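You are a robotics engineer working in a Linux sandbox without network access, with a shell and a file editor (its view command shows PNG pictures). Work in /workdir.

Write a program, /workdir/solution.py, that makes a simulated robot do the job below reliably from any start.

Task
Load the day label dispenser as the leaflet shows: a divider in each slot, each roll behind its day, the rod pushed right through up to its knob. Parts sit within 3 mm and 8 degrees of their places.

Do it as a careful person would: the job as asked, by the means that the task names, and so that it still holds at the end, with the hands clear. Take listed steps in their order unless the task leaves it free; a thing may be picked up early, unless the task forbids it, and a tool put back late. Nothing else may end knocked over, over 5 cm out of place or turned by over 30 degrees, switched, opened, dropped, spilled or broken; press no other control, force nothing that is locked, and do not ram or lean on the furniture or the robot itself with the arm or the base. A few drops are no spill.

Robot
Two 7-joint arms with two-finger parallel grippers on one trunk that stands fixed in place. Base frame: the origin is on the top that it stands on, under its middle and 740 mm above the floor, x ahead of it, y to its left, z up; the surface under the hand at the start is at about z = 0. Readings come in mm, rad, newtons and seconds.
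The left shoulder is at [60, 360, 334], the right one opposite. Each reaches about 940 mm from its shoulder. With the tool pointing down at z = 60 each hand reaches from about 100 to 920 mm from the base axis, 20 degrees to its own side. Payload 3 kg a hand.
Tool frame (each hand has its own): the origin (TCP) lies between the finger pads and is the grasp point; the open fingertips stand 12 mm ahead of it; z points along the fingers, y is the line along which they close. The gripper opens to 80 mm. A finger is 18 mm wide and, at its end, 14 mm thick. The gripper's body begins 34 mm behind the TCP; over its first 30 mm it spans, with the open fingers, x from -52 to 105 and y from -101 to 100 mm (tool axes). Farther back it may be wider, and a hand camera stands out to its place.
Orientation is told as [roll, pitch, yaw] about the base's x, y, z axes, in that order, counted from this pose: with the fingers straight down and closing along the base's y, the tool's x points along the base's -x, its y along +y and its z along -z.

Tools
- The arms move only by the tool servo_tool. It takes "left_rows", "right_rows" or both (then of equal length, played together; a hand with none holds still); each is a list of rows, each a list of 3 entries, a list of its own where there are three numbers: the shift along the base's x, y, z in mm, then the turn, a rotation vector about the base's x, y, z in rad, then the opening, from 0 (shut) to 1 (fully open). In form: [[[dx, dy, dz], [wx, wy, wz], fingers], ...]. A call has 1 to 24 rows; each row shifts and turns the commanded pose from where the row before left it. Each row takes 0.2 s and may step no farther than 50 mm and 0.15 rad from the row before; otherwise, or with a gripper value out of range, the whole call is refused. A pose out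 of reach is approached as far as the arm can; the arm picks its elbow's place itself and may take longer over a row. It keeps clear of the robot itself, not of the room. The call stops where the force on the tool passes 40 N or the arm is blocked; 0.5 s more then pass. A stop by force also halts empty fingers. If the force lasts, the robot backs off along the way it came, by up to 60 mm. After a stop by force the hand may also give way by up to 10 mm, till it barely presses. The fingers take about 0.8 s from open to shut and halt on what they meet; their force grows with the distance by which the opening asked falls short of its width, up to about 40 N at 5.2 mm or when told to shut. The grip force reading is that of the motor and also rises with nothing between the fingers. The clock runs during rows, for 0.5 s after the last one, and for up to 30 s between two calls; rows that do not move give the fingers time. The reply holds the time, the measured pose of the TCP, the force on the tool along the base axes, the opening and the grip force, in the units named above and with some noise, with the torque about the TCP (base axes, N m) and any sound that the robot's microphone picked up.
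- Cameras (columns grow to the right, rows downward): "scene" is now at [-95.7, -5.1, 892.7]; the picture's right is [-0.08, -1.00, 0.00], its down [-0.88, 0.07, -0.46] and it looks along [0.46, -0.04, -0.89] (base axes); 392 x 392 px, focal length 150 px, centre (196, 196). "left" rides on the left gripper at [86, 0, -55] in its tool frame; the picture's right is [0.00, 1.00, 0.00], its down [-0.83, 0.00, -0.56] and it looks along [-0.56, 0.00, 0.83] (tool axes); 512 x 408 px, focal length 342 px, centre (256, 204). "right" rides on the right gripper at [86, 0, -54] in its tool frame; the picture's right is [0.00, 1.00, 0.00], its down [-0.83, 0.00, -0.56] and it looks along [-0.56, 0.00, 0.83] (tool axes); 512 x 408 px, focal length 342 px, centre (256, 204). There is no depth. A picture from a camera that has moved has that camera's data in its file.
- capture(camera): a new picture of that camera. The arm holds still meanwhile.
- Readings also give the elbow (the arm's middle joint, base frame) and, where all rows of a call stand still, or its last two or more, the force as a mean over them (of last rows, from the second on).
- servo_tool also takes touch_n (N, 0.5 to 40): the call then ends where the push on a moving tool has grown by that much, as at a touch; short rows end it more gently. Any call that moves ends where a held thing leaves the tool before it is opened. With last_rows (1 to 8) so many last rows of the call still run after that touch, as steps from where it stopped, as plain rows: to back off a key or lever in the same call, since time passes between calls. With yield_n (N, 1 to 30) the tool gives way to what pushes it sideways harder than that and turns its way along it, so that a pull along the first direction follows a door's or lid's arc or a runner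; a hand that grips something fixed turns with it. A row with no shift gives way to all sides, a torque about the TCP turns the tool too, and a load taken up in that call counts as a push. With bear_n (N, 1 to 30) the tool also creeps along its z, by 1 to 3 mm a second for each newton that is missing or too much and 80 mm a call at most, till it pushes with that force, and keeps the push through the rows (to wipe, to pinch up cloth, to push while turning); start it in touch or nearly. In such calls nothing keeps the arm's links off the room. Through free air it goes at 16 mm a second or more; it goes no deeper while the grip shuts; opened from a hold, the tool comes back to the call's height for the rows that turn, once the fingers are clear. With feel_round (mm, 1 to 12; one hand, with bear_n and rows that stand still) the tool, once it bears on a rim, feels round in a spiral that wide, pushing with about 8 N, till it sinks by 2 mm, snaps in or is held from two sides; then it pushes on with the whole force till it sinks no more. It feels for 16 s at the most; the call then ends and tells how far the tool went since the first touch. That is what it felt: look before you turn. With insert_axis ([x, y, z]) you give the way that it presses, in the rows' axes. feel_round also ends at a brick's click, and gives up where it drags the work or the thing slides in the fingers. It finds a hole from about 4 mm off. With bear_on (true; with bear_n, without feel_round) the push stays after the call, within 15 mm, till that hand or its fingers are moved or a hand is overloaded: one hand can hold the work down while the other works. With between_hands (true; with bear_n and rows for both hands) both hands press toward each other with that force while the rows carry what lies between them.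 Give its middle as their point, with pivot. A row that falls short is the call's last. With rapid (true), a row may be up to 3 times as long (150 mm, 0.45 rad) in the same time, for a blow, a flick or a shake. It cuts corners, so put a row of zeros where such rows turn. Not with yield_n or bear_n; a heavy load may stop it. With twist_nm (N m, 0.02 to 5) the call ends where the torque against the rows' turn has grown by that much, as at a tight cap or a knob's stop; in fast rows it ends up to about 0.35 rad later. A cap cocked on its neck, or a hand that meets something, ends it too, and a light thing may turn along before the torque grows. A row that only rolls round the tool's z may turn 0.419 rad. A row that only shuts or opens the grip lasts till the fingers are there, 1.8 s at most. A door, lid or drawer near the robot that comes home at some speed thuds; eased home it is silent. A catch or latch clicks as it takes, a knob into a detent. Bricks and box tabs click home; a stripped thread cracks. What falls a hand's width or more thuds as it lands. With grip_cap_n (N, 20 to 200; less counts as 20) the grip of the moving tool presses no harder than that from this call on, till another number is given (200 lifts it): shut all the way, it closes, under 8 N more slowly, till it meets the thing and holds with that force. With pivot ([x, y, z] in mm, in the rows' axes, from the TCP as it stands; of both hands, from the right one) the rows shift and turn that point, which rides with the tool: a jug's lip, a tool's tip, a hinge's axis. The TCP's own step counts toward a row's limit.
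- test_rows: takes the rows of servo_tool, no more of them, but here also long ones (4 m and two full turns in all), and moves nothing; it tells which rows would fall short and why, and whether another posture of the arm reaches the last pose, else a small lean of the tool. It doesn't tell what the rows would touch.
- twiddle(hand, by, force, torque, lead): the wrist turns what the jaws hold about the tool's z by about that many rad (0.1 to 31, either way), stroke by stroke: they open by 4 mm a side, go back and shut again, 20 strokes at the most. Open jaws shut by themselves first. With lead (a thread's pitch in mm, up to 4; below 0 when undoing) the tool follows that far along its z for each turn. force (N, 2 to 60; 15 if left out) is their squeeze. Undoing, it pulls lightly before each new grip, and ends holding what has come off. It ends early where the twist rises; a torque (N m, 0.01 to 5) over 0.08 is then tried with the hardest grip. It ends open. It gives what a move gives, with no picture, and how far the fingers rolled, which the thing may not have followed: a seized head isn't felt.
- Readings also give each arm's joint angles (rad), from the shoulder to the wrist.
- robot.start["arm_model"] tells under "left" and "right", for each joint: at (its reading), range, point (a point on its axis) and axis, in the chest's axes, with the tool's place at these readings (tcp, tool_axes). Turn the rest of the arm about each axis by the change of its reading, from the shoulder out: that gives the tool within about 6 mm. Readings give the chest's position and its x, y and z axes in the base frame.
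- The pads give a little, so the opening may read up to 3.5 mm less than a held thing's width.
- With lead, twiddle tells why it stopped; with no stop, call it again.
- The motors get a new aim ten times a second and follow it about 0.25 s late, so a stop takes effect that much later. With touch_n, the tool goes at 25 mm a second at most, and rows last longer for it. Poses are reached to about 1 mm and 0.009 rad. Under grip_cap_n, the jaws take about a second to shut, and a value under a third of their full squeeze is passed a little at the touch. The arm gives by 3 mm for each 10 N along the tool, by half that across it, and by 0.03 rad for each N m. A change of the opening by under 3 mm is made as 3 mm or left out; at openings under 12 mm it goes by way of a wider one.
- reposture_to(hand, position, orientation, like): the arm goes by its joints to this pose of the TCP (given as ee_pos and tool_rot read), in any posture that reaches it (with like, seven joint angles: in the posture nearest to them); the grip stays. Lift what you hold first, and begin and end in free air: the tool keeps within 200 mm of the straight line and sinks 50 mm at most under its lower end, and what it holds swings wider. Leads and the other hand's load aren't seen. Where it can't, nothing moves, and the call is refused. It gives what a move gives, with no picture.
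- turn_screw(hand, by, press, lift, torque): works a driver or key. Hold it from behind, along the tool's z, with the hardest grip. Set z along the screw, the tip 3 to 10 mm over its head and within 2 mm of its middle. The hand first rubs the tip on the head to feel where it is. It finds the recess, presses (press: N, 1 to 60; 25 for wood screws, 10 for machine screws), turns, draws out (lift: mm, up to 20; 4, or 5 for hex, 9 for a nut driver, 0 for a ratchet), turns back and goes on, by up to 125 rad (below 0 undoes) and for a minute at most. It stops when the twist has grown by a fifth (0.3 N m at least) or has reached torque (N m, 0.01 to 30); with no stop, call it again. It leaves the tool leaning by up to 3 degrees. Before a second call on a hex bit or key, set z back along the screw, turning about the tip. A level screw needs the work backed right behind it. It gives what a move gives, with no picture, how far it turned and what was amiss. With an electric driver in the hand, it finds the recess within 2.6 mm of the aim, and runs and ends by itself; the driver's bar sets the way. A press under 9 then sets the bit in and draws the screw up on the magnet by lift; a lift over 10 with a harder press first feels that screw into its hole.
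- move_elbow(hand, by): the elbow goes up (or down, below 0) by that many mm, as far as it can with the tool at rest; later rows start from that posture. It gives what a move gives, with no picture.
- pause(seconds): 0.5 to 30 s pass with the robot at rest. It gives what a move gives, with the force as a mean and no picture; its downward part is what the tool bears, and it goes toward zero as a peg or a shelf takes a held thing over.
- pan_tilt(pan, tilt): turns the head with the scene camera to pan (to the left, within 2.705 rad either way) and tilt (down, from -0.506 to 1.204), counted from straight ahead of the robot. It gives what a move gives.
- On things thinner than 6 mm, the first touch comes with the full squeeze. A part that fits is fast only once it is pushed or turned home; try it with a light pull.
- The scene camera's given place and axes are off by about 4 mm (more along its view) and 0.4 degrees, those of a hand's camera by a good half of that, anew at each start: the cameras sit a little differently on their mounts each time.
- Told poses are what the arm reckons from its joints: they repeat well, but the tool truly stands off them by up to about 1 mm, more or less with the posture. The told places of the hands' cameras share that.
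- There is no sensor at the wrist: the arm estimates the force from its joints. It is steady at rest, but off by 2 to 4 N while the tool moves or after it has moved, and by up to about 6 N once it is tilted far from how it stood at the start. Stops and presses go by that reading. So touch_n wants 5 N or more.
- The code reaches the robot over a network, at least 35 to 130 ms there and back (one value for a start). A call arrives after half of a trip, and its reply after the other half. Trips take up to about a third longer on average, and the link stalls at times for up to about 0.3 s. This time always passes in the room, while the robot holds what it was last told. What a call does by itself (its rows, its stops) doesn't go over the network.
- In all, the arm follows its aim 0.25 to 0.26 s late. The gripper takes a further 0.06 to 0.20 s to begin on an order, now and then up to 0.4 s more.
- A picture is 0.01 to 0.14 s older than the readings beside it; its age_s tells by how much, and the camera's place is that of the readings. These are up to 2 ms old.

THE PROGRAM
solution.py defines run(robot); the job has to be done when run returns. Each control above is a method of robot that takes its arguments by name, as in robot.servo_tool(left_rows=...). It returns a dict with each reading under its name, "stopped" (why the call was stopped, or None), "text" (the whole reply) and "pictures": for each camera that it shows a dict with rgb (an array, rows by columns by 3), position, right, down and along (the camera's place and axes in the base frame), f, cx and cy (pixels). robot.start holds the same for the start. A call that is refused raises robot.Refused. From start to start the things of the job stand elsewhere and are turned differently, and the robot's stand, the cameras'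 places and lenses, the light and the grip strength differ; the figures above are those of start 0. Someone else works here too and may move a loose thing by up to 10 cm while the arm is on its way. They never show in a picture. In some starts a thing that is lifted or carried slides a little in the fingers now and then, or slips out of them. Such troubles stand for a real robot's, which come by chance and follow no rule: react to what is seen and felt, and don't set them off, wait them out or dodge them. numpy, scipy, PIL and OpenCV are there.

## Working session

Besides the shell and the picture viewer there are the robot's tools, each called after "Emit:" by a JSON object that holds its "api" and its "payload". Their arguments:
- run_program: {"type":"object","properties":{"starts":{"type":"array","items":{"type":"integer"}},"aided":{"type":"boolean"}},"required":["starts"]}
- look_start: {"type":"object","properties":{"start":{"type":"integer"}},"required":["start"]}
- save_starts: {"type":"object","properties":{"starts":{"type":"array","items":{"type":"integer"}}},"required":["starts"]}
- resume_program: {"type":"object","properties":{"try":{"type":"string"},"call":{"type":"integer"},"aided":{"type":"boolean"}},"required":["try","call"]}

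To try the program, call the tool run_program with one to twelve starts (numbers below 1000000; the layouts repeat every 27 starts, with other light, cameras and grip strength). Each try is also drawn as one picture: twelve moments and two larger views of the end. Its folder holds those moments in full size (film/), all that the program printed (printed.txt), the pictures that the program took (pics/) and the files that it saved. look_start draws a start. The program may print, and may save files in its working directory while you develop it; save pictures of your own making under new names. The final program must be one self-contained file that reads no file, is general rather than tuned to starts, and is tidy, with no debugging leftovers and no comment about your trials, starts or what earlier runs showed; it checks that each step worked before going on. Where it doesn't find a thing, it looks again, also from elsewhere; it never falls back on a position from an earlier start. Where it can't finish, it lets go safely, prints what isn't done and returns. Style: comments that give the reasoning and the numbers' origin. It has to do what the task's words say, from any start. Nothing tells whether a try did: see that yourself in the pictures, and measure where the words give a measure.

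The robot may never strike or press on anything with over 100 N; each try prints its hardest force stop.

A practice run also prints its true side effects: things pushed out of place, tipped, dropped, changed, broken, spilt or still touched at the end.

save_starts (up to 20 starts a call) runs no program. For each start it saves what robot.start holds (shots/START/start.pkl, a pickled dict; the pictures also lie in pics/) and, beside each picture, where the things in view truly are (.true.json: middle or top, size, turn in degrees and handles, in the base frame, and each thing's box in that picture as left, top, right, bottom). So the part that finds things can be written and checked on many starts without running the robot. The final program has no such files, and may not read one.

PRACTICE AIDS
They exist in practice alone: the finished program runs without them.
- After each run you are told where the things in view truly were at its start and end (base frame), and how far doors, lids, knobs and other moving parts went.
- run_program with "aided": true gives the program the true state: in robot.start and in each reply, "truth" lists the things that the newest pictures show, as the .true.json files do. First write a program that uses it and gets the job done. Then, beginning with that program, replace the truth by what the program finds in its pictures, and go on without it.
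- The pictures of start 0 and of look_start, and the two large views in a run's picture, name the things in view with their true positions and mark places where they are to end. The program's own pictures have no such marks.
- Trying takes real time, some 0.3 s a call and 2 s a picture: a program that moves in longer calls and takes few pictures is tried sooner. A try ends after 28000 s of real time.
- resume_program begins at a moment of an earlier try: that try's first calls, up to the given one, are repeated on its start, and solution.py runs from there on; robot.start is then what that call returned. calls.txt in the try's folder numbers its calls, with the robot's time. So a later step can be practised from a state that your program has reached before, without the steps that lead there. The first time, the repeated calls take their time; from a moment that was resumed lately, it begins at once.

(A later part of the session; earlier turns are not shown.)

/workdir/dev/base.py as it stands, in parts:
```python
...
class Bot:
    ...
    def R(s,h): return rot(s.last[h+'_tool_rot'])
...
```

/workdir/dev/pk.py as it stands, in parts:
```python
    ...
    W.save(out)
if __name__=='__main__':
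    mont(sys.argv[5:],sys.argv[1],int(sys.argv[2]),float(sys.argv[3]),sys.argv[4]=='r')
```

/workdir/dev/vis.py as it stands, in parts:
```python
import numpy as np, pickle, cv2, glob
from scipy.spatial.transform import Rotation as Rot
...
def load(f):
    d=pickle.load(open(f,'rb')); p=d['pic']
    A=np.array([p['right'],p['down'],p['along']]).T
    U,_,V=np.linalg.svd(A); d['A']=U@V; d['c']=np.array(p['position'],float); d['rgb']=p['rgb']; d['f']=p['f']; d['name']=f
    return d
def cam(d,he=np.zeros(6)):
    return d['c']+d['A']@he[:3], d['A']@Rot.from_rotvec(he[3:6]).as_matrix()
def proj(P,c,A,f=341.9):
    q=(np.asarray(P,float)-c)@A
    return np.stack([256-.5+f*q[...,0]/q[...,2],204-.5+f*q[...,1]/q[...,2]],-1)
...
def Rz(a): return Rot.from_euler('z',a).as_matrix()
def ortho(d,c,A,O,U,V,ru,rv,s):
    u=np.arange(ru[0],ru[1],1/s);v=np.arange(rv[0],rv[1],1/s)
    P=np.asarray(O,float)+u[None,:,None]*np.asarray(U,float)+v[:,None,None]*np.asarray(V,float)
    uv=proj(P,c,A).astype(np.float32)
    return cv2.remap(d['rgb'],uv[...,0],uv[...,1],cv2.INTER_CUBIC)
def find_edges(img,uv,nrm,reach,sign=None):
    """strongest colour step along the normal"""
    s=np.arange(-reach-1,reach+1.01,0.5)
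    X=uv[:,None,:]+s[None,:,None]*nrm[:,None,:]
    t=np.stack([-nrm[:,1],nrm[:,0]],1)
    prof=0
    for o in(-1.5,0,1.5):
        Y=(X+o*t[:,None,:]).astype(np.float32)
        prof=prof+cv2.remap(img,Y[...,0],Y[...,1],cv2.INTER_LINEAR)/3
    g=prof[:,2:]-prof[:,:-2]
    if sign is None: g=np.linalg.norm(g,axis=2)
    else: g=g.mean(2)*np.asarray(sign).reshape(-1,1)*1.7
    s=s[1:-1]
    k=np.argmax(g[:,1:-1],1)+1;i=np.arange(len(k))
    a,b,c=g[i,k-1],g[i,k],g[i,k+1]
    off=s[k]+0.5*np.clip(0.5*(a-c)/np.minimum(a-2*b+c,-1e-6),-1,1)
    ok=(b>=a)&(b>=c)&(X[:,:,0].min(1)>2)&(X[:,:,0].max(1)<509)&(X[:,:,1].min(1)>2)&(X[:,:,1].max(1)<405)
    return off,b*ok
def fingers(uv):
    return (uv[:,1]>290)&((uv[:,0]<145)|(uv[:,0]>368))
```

View /tmp/a.png

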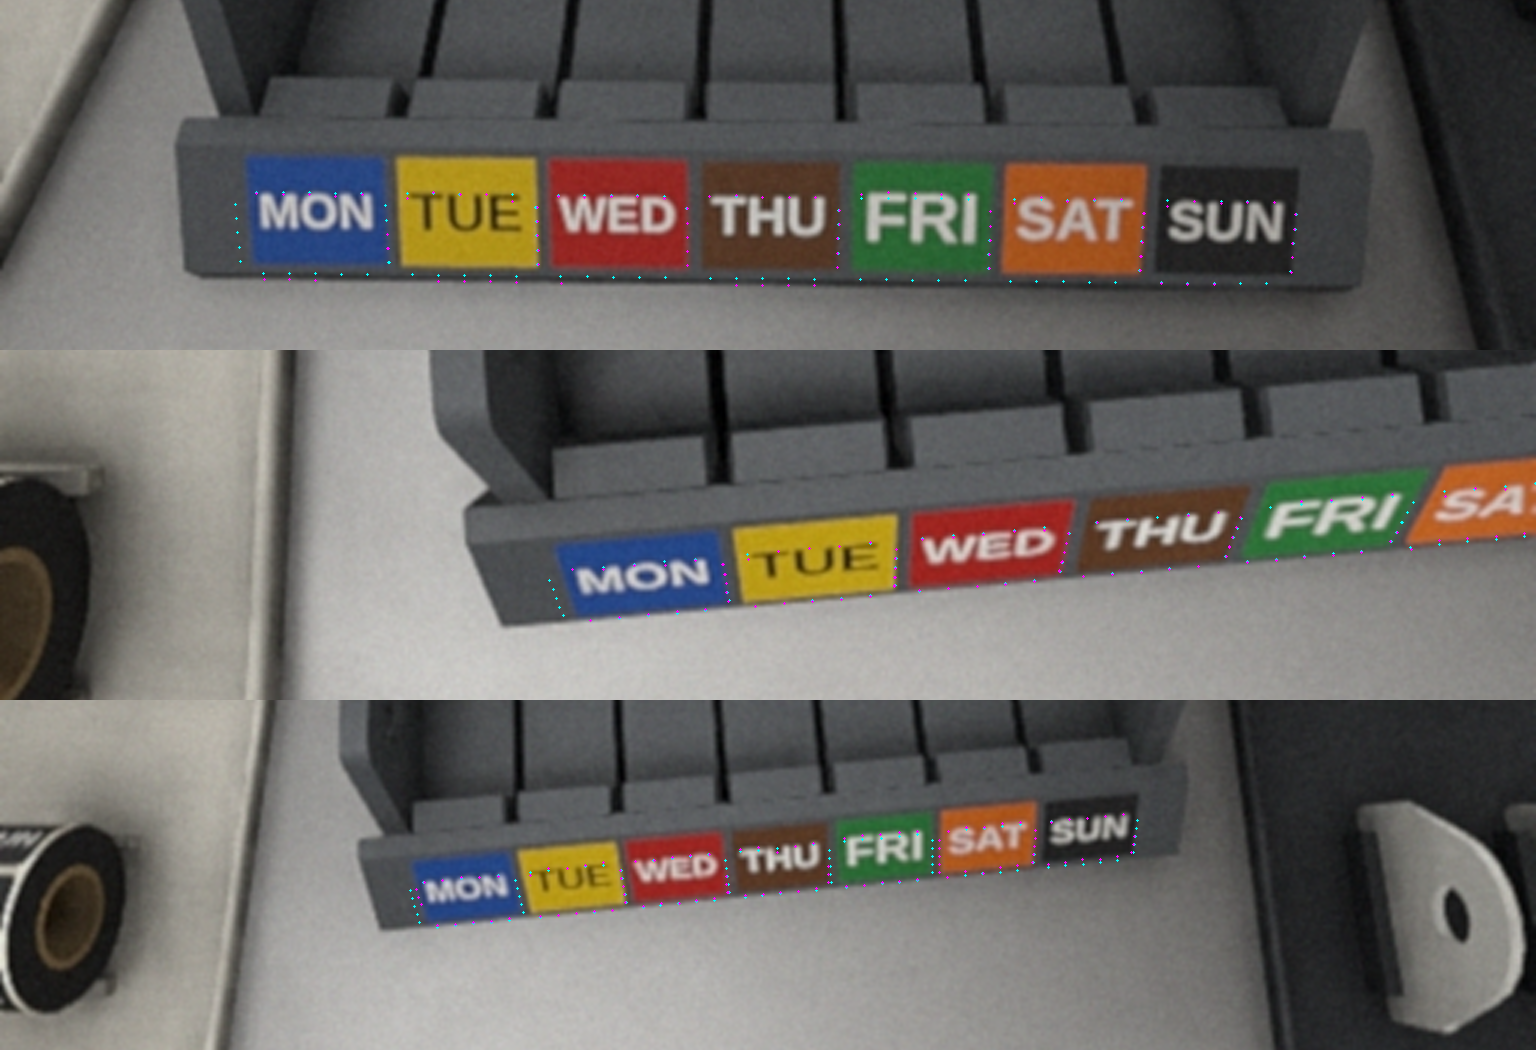

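```bash
cd /workdir; python3 - <<'EOF'
s=open('dev/vis.py').read()
s=s.replace("""    if sign is None: g=np.linalg.norm(g,axis=2)
    else: g=g.mean(2)*np.asarray(sign).reshape(-1,1)*1.7
""","""    if sign is None: g=np.linalg.norm(g,axis=2)
    else: g=(g*np.asarray(sign)[:,None,:]).sum(2)
""")
s=s.replace("import numpy as np,","import numpy; numpy.set_printoptions(suppress=True,linewidth=200)\nimport numpy as np,")
open('dev/vis.py','w').write(s)
EOF
cat > dev/m2.py <<'EOF'
import sys; sys.path.insert(0,'dev')
from vis import *
ds=[load(f) for f in sorted(glob.glob(sys.argv[1]+'/d*.pkl'))]
D0=[float(a) for a in sys.argv[2:5]]
for d in ds:
    d['g']=cv2.GaussianBlur(d['rgb'].astype(np.float32),(0,0),0.7)
COL=np.array([[30,70,170],[215,185,25],[175,35,35],[100,60,40],[35,115,50],[205,100,25]],float)
COL-=COL.mean(1,keepdims=True);COL/=np.linalg.norm(COL,axis=1,keepdims=True)
def model(m):
    p,w,x0,z0,x1,z1,xs,zs,ws=m
    P=[];T=[];N=[];S=[]
    up=np.array([x1-x0,0,z1-z0]);up=up/np.linalg.norm(up)
    for k in range(6):
        y=(3-k)*p
        for f in np.linspace(.15,.85,5):
            for s in(-1,1): P.append([x0+(x1-x0)*f,y+s*w/2,z0+(z1-z0)*f]);T.append(up);N.append([0,-s,0])
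            P.append([x0,y+(f-.5)*w,z0]);T.append([0,1,0]);N.append(up)
            P.append([x1,y+(f-.5)*w,z1]);T.append([0,1,0]);N.append(-up)
            S+=[COL[k]]*4
    return np.array(P),np.array(T),np.array(N),np.array(S)
x=np.r_[np.zeros(6),D0[0],D0[1],np.radians(D0[2]),32.5,30.5,-50,12,-32.5,32,0,0,0]
def world(x): 
    P,T,N,S=model(x[9:18]);R=Rz(x[8]);return P@R.T+[x[6],x[7],0],T@R.T,N@R.T,S
for it,reach in enumerate([6,5,4,3,3,2,2,2]):
    P,T,N,S=world(x);obs=[]
    for d in ds:
        c,A=cam(d,x[:6]);uv=proj(P,c,A);t=proj(P+T,c,A)-uv;t/=np.linalg.norm(t,axis=1,keepdims=True);n=np.c_[-t[:,1],t[:,0]]
        n*=np.sign(((proj(P+N,c,A)-uv)*n).sum(1))[:,None]
        off,st=find_edges(d['g'],uv,n,reach,S); ok=(st>4)&~fingers(uv)
        obs.append((ok,(uv+off[:,None]*n)[ok],n[ok]))
    def res(x):
        P=world(x)[0]
        return np.concatenate([((proj(P[ok],*cam(d,x[:6]))-q)*n).sum(1) for d,(ok,q,n) in zip(ds,obs)]+[x[15:18],[x[6]-D0[0]]])
    r=least_squares(res,x,loss='soft_l1',f_scale=.5,x_scale='jac');x=r.x
    print(it,np.round(x,4),np.median(abs(r.fun)),r.fun.std())
P=world(x)[0]
for d,(ok,q,n) in zip(ds,obs):
    rr=((proj(P[ok],*cam(d,x[:6]))-q)*n).sum(1)
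    f=lambda e:((proj(P[ok]+e,*cam(d,x[:6]))-q)*n).sum(1)
    r=least_squares(f,[0,0,0],loss='soft_l1',f_scale=.5)
    print(d['name'],ok.sum(),np.round(np.median(abs(rr)),2),np.round(r.x,2),np.round(np.median(abs(r.fun)),2))
np.save(sys.argv[1]+'/x.npy',x)
tiles=[]
for i in (0,2,4,7):
    d=ds[i];ok,q,n=obs[i];S=3
    im=cv2.resize(d['rgb'],None,fx=S,fy=S,interpolation=cv2.INTER_CUBIC)
    for p in proj(P,*cam(d,x[:6])): cv2.circle(im,tuple(np.round((p+.5)*S-.5).astype(int)),1,(0,255,255),-1)
    for p in q: cv2.circle(im,tuple(np.round((p+.5)*S-.5).astype(int)),1,(255,0,255),-1)
    tiles.append(im[::-1,::-1])
Image.fromarray(np.vstack([tiles[1][750:1100],tiles[2][800:1150],tiles[0][750:1100]])).save('/tmp/a.png')
EOF
python3 dev/m2.py runs/005_start26 291 -96 5
```

```text
0 [  0.4639  -1.9037  -2.4388   0.0018   0.0029   0.0017 291.     -96.0028   0.0877  32.9592  30.335  -51.3259  12.7141 -32.7991  29.7192   0.       0.       0.    ] 0.21092304560174846 1.1551915043132341
1 [  0.4406  -1.6952  -2.9213   0.0024   0.0029   0.0015 291.     -96.0336   0.0879  32.9876  30.328  -51.4182  12.7699 -32.8619  29.6064   0.       0.       0.    ] 0.2060601859851906 0.7633151374652515
2 [  0.3777  -1.728   -2.9624   0.0022   0.0032   0.0016 291.     -96.0155   0.088   33.0034  30.2921 -51.4342  12.7691 -32.8751  29.6118   0.       0.       0.    ] 0.20510270442163792 0.6245647216159752
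3 [  0.3864  -1.7238  -2.9742   0.0022   0.0031   0.0015 291.     -96.0015   0.088   33.0262  30.2524 -51.4339  12.7636 -32.8757  29.6002   0.       0.       0.    ] 0.1835985359891005 0.4392679049678236
4 [  0.3906  -1.7192  -2.9997   0.0022   0.0031   0.0015 291.     -96.       0.0881  33.0321  30.2596 -51.4369  12.7674 -32.8789  29.6103   0.       0.       0.    ] 0.18605041371030503 0.440290175879372
5 [  0.4243  -1.7091  -2.9832   0.0023   0.003    0.0015 291.     -95.989    0.0881  33.0405  30.2327 -51.4431  12.7556 -32.8834  29.5959   0.       0.       0.    ] 0.1831352873503173 0.3672625663098415
6 [  0.4424  -1.7028  -2.9761   0.0024   0.003    0.0015 291.     -95.9873   0.088   33.042   30.2265 -51.4439  12.7664 -32.8843  29.594    0.       0.       0.    ] 0.1757083855553892 0.35940839704571736
7 [  0.4424  -1.7195  -2.9932   0.0023   0.003    0.0014 291.     -95.9873   0.088   33.0427  30.231  -51.443   12.7609 -32.886   29.6003   0.       0.       0.    ] 0.18400593829924444 0.35866126997898534
runs/005_start26/d00.pkl 115 0.18 [0.04 0.19 0.39] 0.14
runs/005_start26/d01.pkl 115 0.09 [0.06 0.05 0.18] 0.08
runs/005_start26/d02.pkl 120 0.12 [ 0.02 -0.07 -0.31] 0.11
runs/005_start26/d03.pkl 119 0.21 [ 0.01  0.12 -0.15] 0.13
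runs/005_start26/d04.pkl 111 0.15 [-0.08  0.12 -0.24] 0.11
runs/005_start26/d05.pkl 96 0.1 [-0.1   0.08 -0.23] 0.09
runs/005_start26/d06.pkl 115 0.22 [ 0.01  0.25 -0.09] 0.11
runs/005_start26/d07.pkl 113 0.25 [-0.06 -0.12 -0.09] 0.24
runs/005_start26/d08.pkl 113 0.24 [ 0.06  0.09 -0.42] 0.2
runs/005_start26/d09.pkl 120 0.24 [0.16 0.13 0.11] 0.14
runs/005_start26/d10.pkl 115 0.12 [0.07 0.   0.79] 0.12
runs/005_start26/d11.pkl 115 0.15 [0.15 0.01 0.52] 0.14
runs/005_start26/d12.pkl 115 0.18 [ 0.03 -0.24  0.5 ] 0.12
runs/005_start26/d13.pkl 111 0.33 [ 0.1  -0.48  0.03] 0.16
runs/005_start26/d14.pkl 114 0.21 [ 0.12 -0.11  0.59] 0.16
runs/005_start26/d15.pkl 118 0.23 [0.21 0.07 0.55] 0.17
```

View /tmp/a.png

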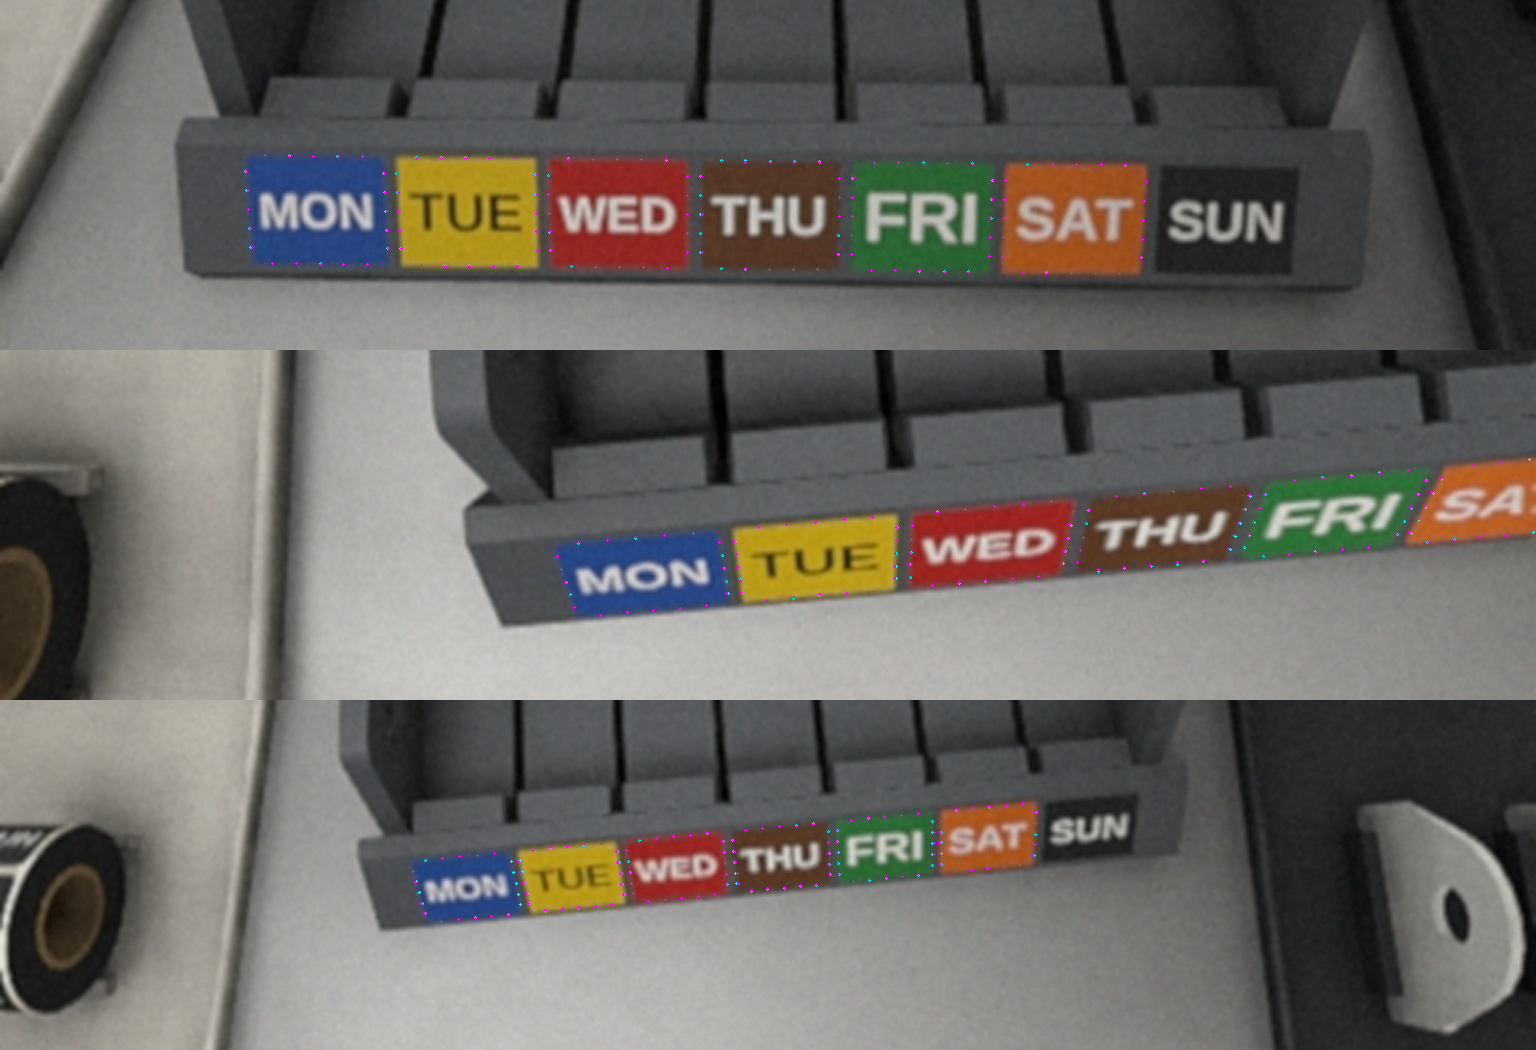

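```bash
cd /workdir; cat > dev/m3.py <<'EOF'
import sys; sys.path.insert(0,'dev')
from vis import *
run='runs/005_start26'
ds=[load(f) for f in sorted(glob.glob(run+'/d*.pkl'))]
ts=[load(f) for f in sorted(glob.glob(run+'/t*.pkl'))]
x=np.load(run+'/x.npy')
Rd=Rz(x[8]);O=np.array([x[6],x[7],0])
def grid(im,ru,rv,s,step=10,gain=1):
    im=np.clip(im.astype(float)*gain,0,255).astype(np.uint8)
    for u in range(int(np.ceil(ru[0]/step))*step,int(ru[1]),step):
        for v in range(int(np.ceil(rv[0]/step))*step,int(rv[1]),step):
            cv2.drawMarker(im,(int(round((u-ru[0])*s)),int(round((v-rv[0])*s))),(0,255,255),cv2.MARKER_CROSS,5,1)
        cv2.putText(im,str(u),(int((u-ru[0])*s)-8,10),0,.35,(255,255,0),1)
    for v in range(int(np.ceil(rv[0]/step))*step,int(rv[1]),step): cv2.putText(im,str(-v),(0,int((v-rv[0])*s)+3),0,.35,(255,255,0),1)
    return im
def pl(dl,o,U,V,ru,rv,s,gain=1.8,R=Rd,O=O):
    im=np.mean([ortho(d,*cam(d,x[:6]),O+R@o,R@U,R@V,ru,rv,s) for d in dl],0)
    return grid(im,ru,rv,s,10,gain)
if __name__=='__main__':
    sel=[ds[i] for i in (1,2,5,6,12,13,15,9,7)]
    rows=[[pl(sel,[0,0,z],[0,-1,0],[-1,0,0],(-5,60),(-60,60),6) for z in zs] for zs in ((10,12,14,16,18),(26,28,30,32,34))]
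    Image.fromarray(np.vstack([np.hstack(r) for r in rows])).save('/tmp/a.png')
    rows=[[pl([ds[i] for i in l],[0,y,0],[1,0,0],[0,0,-1],(-60,60),(-72,4),5.5,2.2) for y in ys] for l,ys in (((7,8),(-121,-123,-125)),((7,8),(-127,-130,-132)),((7,8,9,11,6),(113,115,117)))]
    Image.fromarray(np.vstack([np.hstack(r) for r in rows])).save('/tmp/b.png')
EOF
python3 dev/m3.py
```

```text
(no output)
```

View /tmp/a.png

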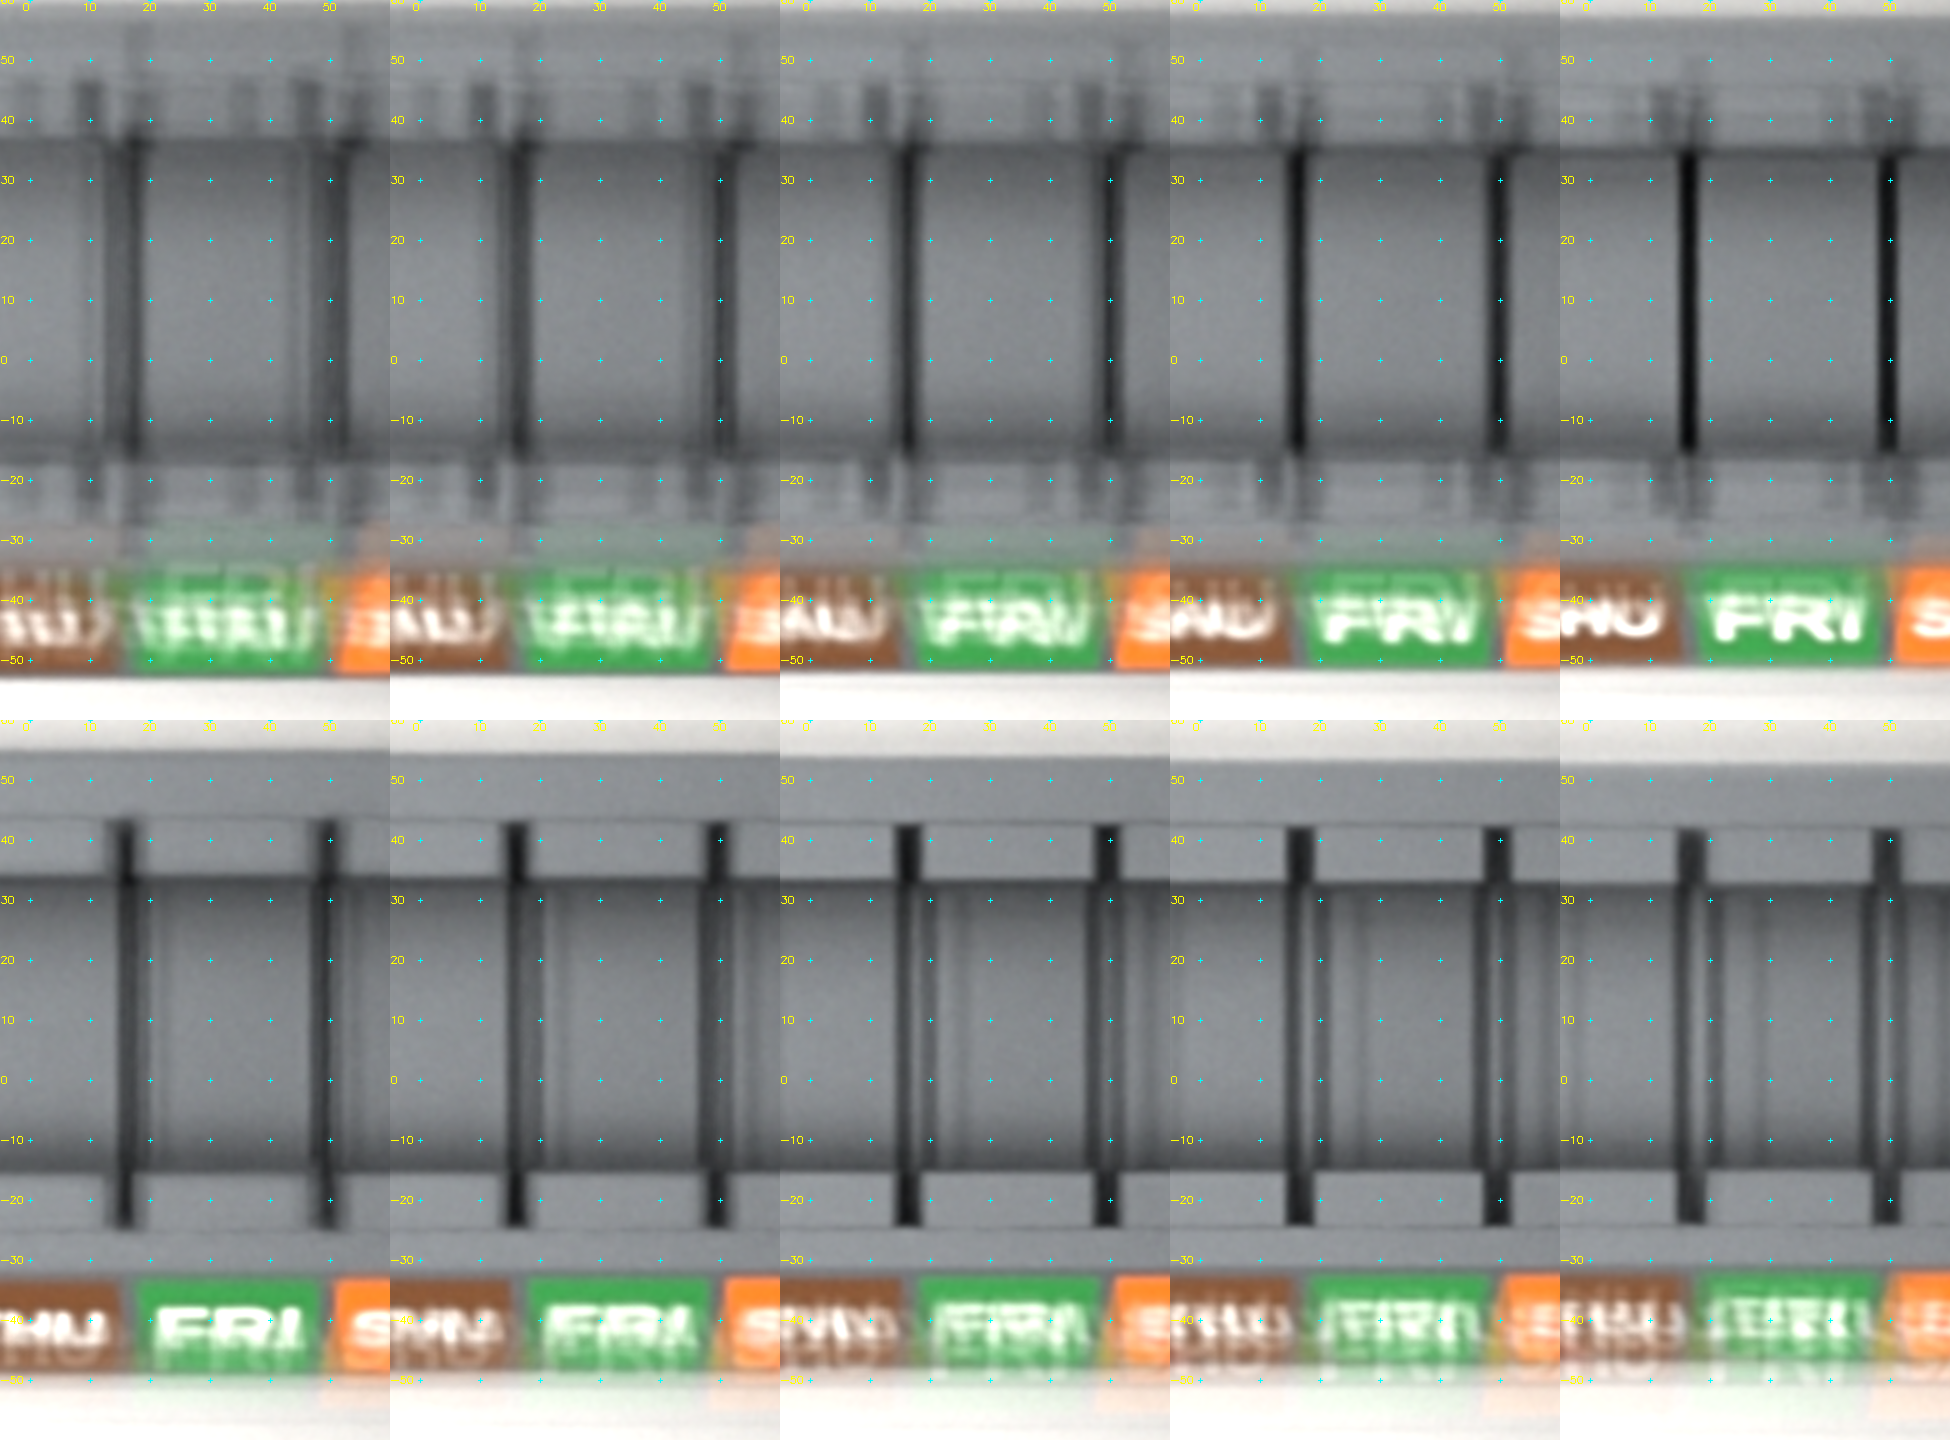

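View /tmp/b.png

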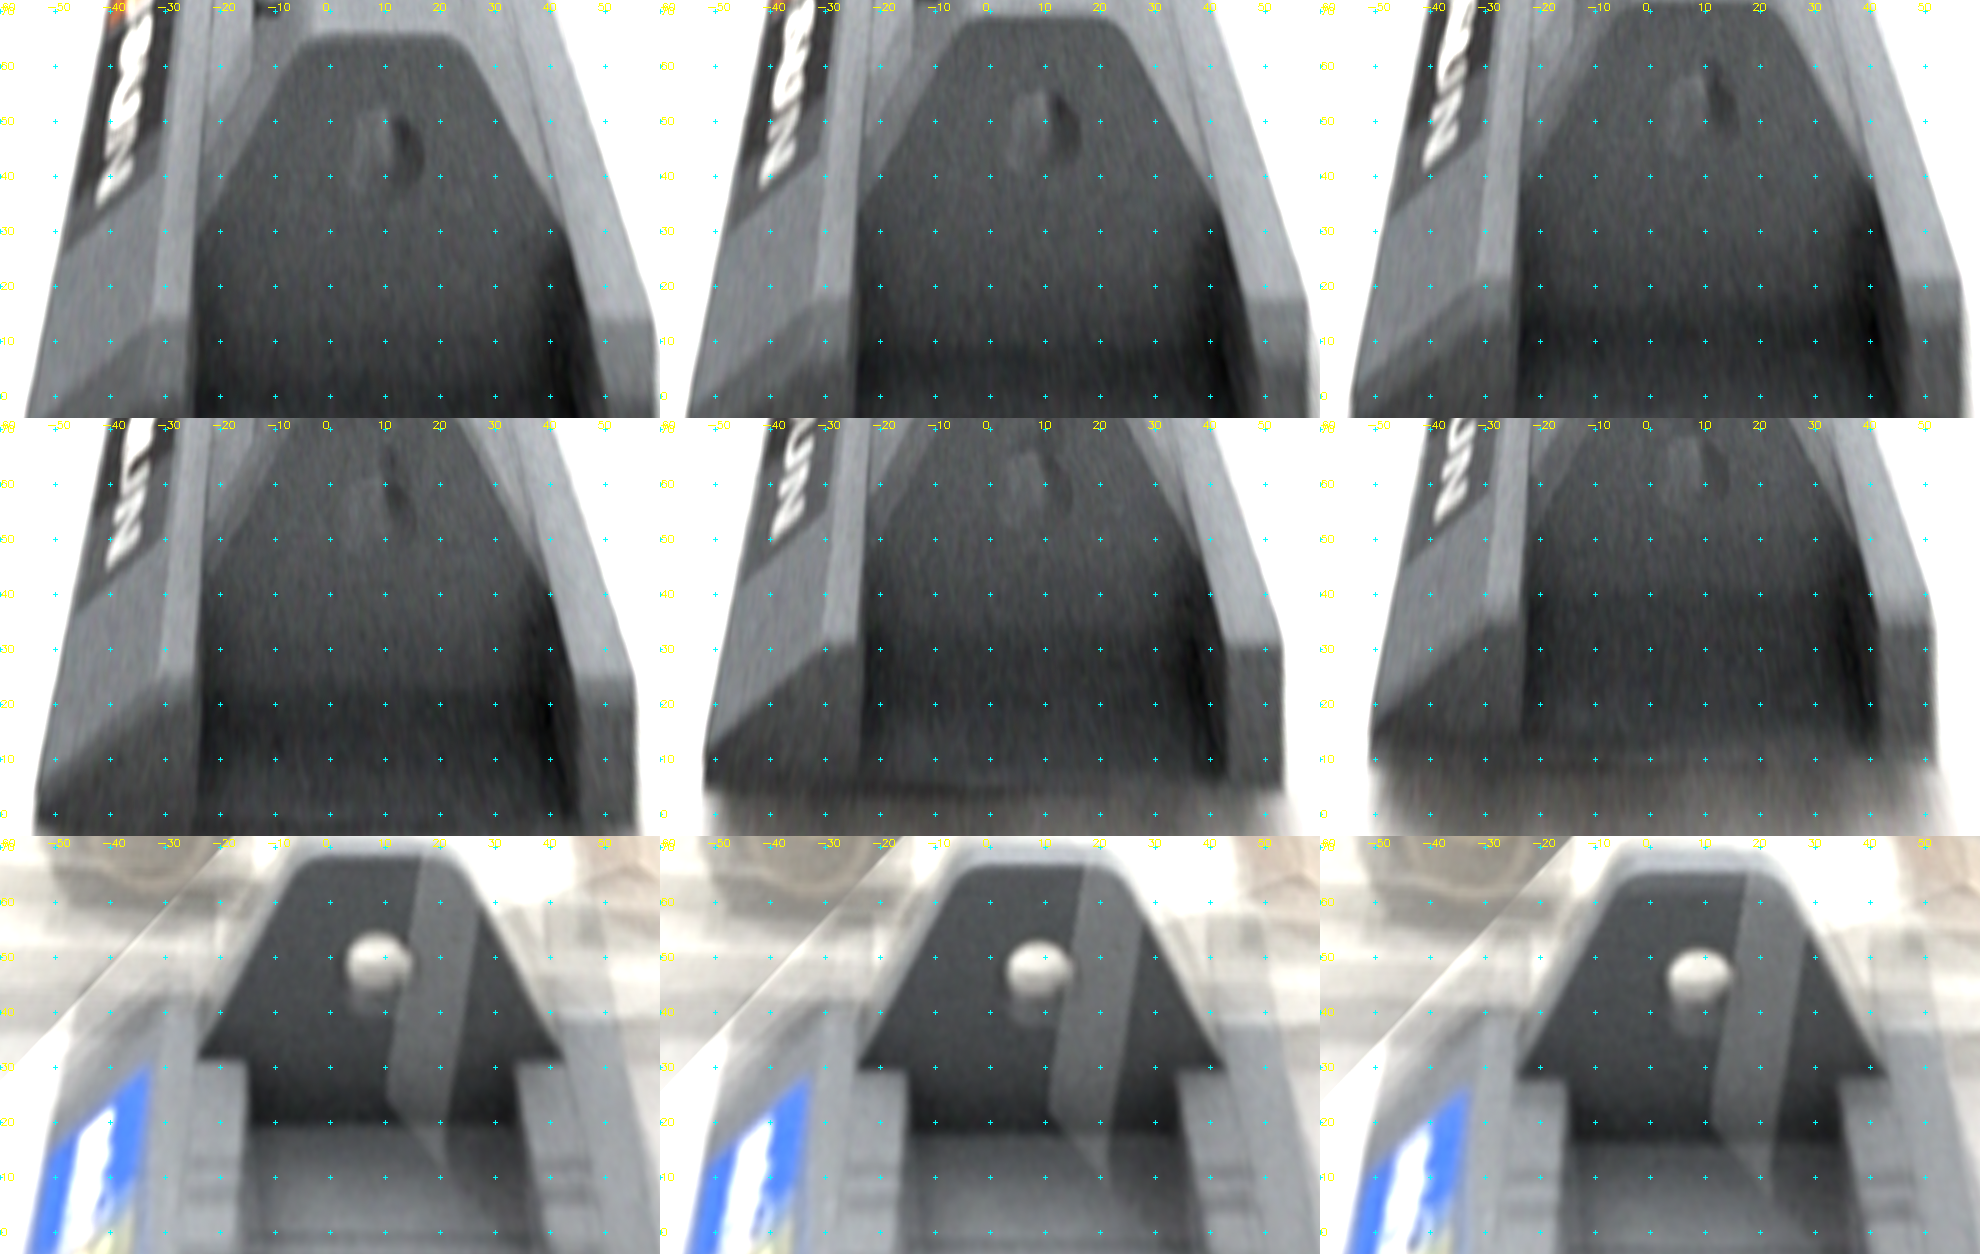

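```bash
cd /workdir; cat > dev/m4.py <<'EOF'
import sys; sys.path.insert(0,'dev')
from m3 import *
I=np.eye(3);Z=np.zeros(3)
a=[pl([ts[5]],[347,-396.5,0],[1,0,0],[0,0,-1],(-40,40),(-75,4),7,1.3,I,Z),
   pl([ts[1]],[347,-393.5,0],[1,0,0],[0,0,-1],(-40,40),(-75,4),7,1.3,I,Z),
   pl([ts[1]],[347,-293.5,0],[1,0,0],[0,0,-1],(-40,40),(-75,4),7,1.3,I,Z)]
b=[pl([ds[i] for i in(8,)],[357,123,0],[1,0,0],[0,0,-1],(-40,40),(-75,4),7,2,I,Z),
   pl([ds[i] for i in(9,)],[357,123,0],[1,0,0],[0,0,-1],(-40,40),(-75,4),7,2,I,Z),
   pl([ds[i] for i in(9,)],[232,115,0],[1,0,0],[0,0,-1],(-40,40),(-75,4),7,2,I,Z)]
c=[pl([ts[7]],[186,-470,18],[1,0,0],[0,-1,0],(-10,70),(-20,20),7,1.3,I,Z),
   pl([ts[6]],[468,-470,18],[1,0,0],[0,-1,0],(-70,10),(-20,20),7,1.3,I,Z),
   pl([ts[3]],[468,-470,18],[1,0,0],[0,-1,0],(-70,10),(-20,20),7,1.3,I,Z)]
Image.fromarray(np.vstack([np.hstack(r) for r in (a,b,c)])).save('/tmp/a.png')
EOF
python3 dev/m4.py
```

```text
(no output)
```

View /tmp/a.png

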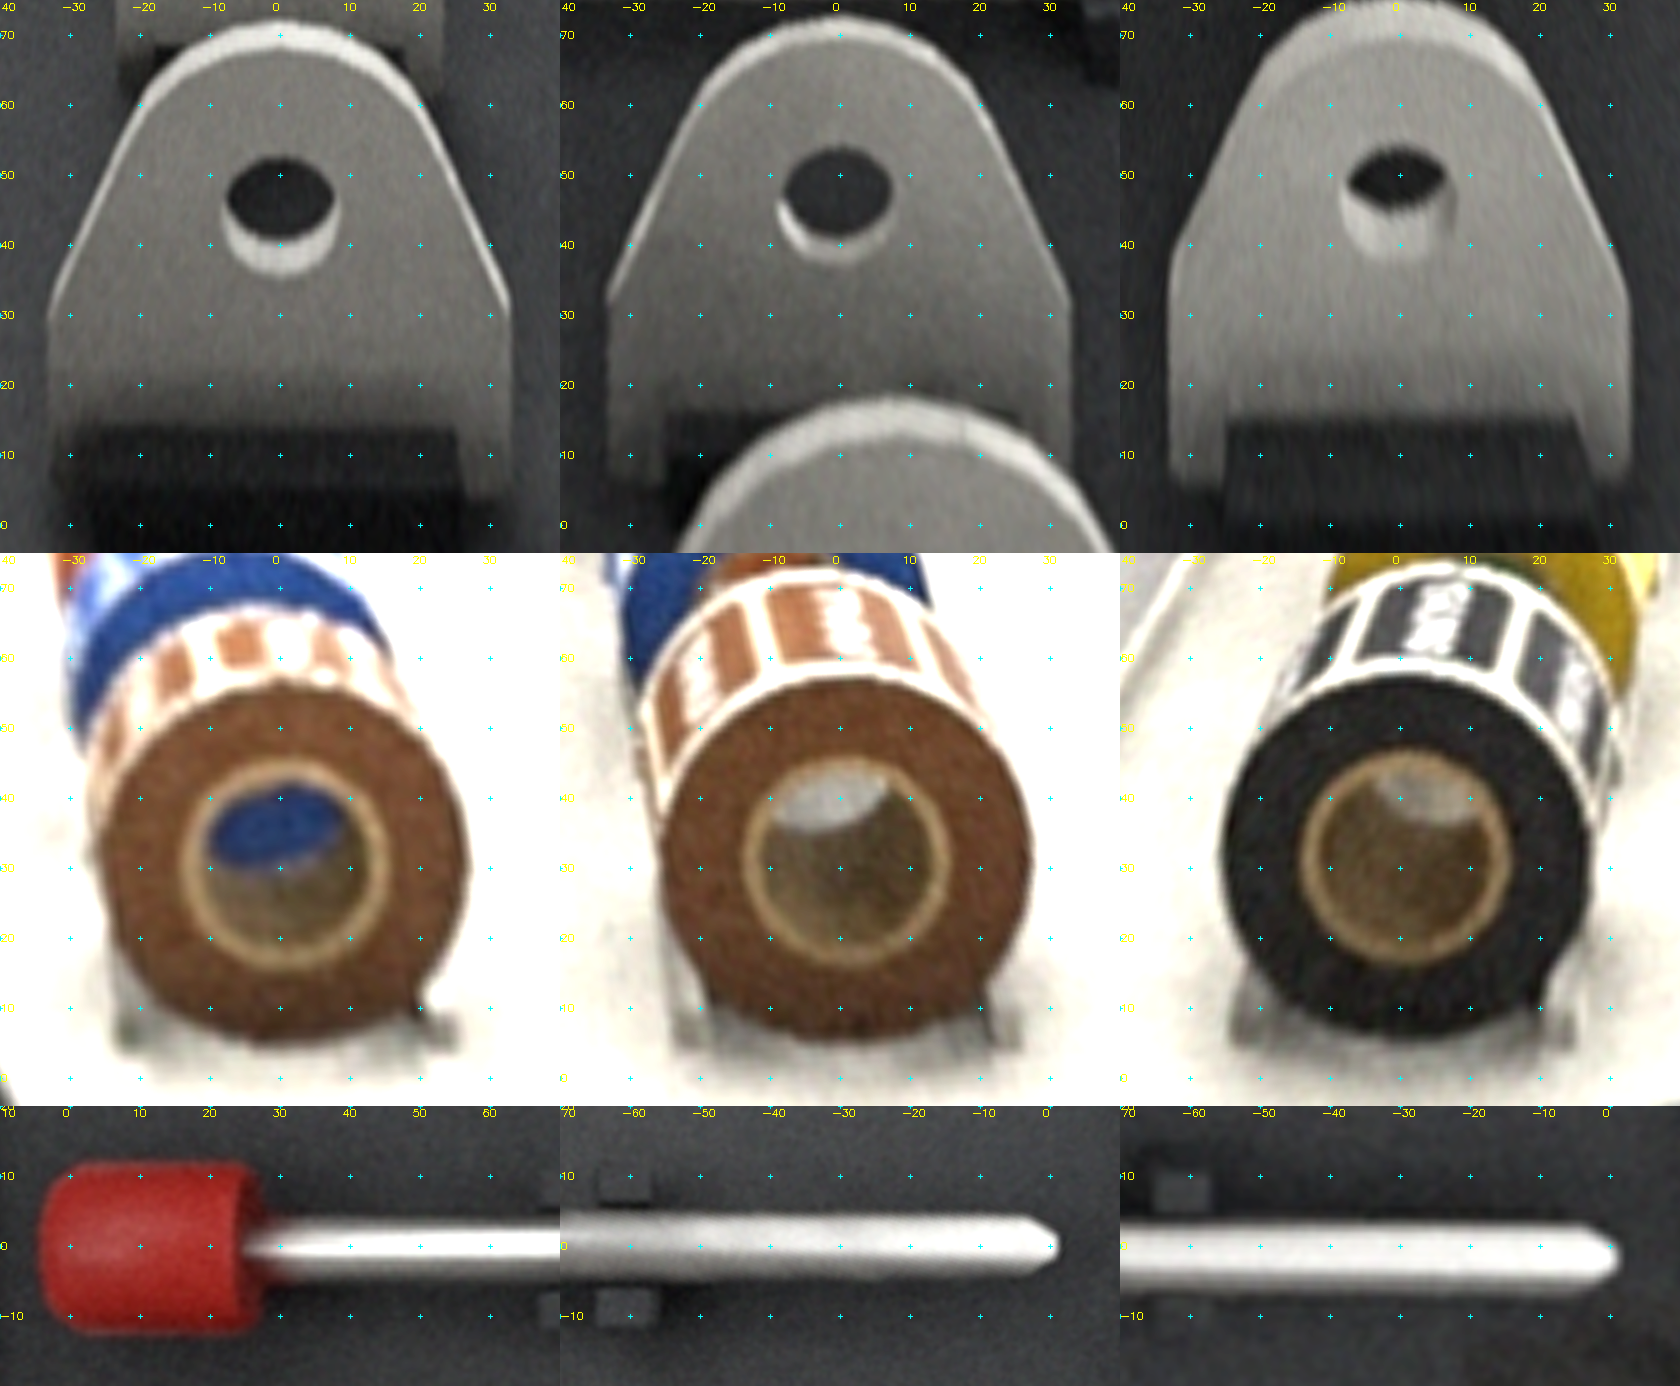

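```bash
cd /workdir; python3 - <<'EOF'
from PIL import Image
import numpy as np
P='runs/004_start0/pics/'
def c(f,box,s,g=1.5):
    m=Image.open(P+f).convert('RGB').rotate(180).crop(box); m=m.resize((m.width*s,m.height*s),Image.BICUBIC)
    return np.clip(np.array(m)*g,0,255).astype(np.uint8)
a=c('024_right.png',(150,60,370,230),5); b=c('026_right.png',(160,130,380,300),5)
d=c('035_right.png',(0,320,220,408),5); e=c('038_right.png',(150,320,370,408),5)
Image.fromarray(np.vstack([np.hstack([a,b]),np.hstack([d,e])])).save('/tmp/a.png')
EOF
```

```text
(no output)
```

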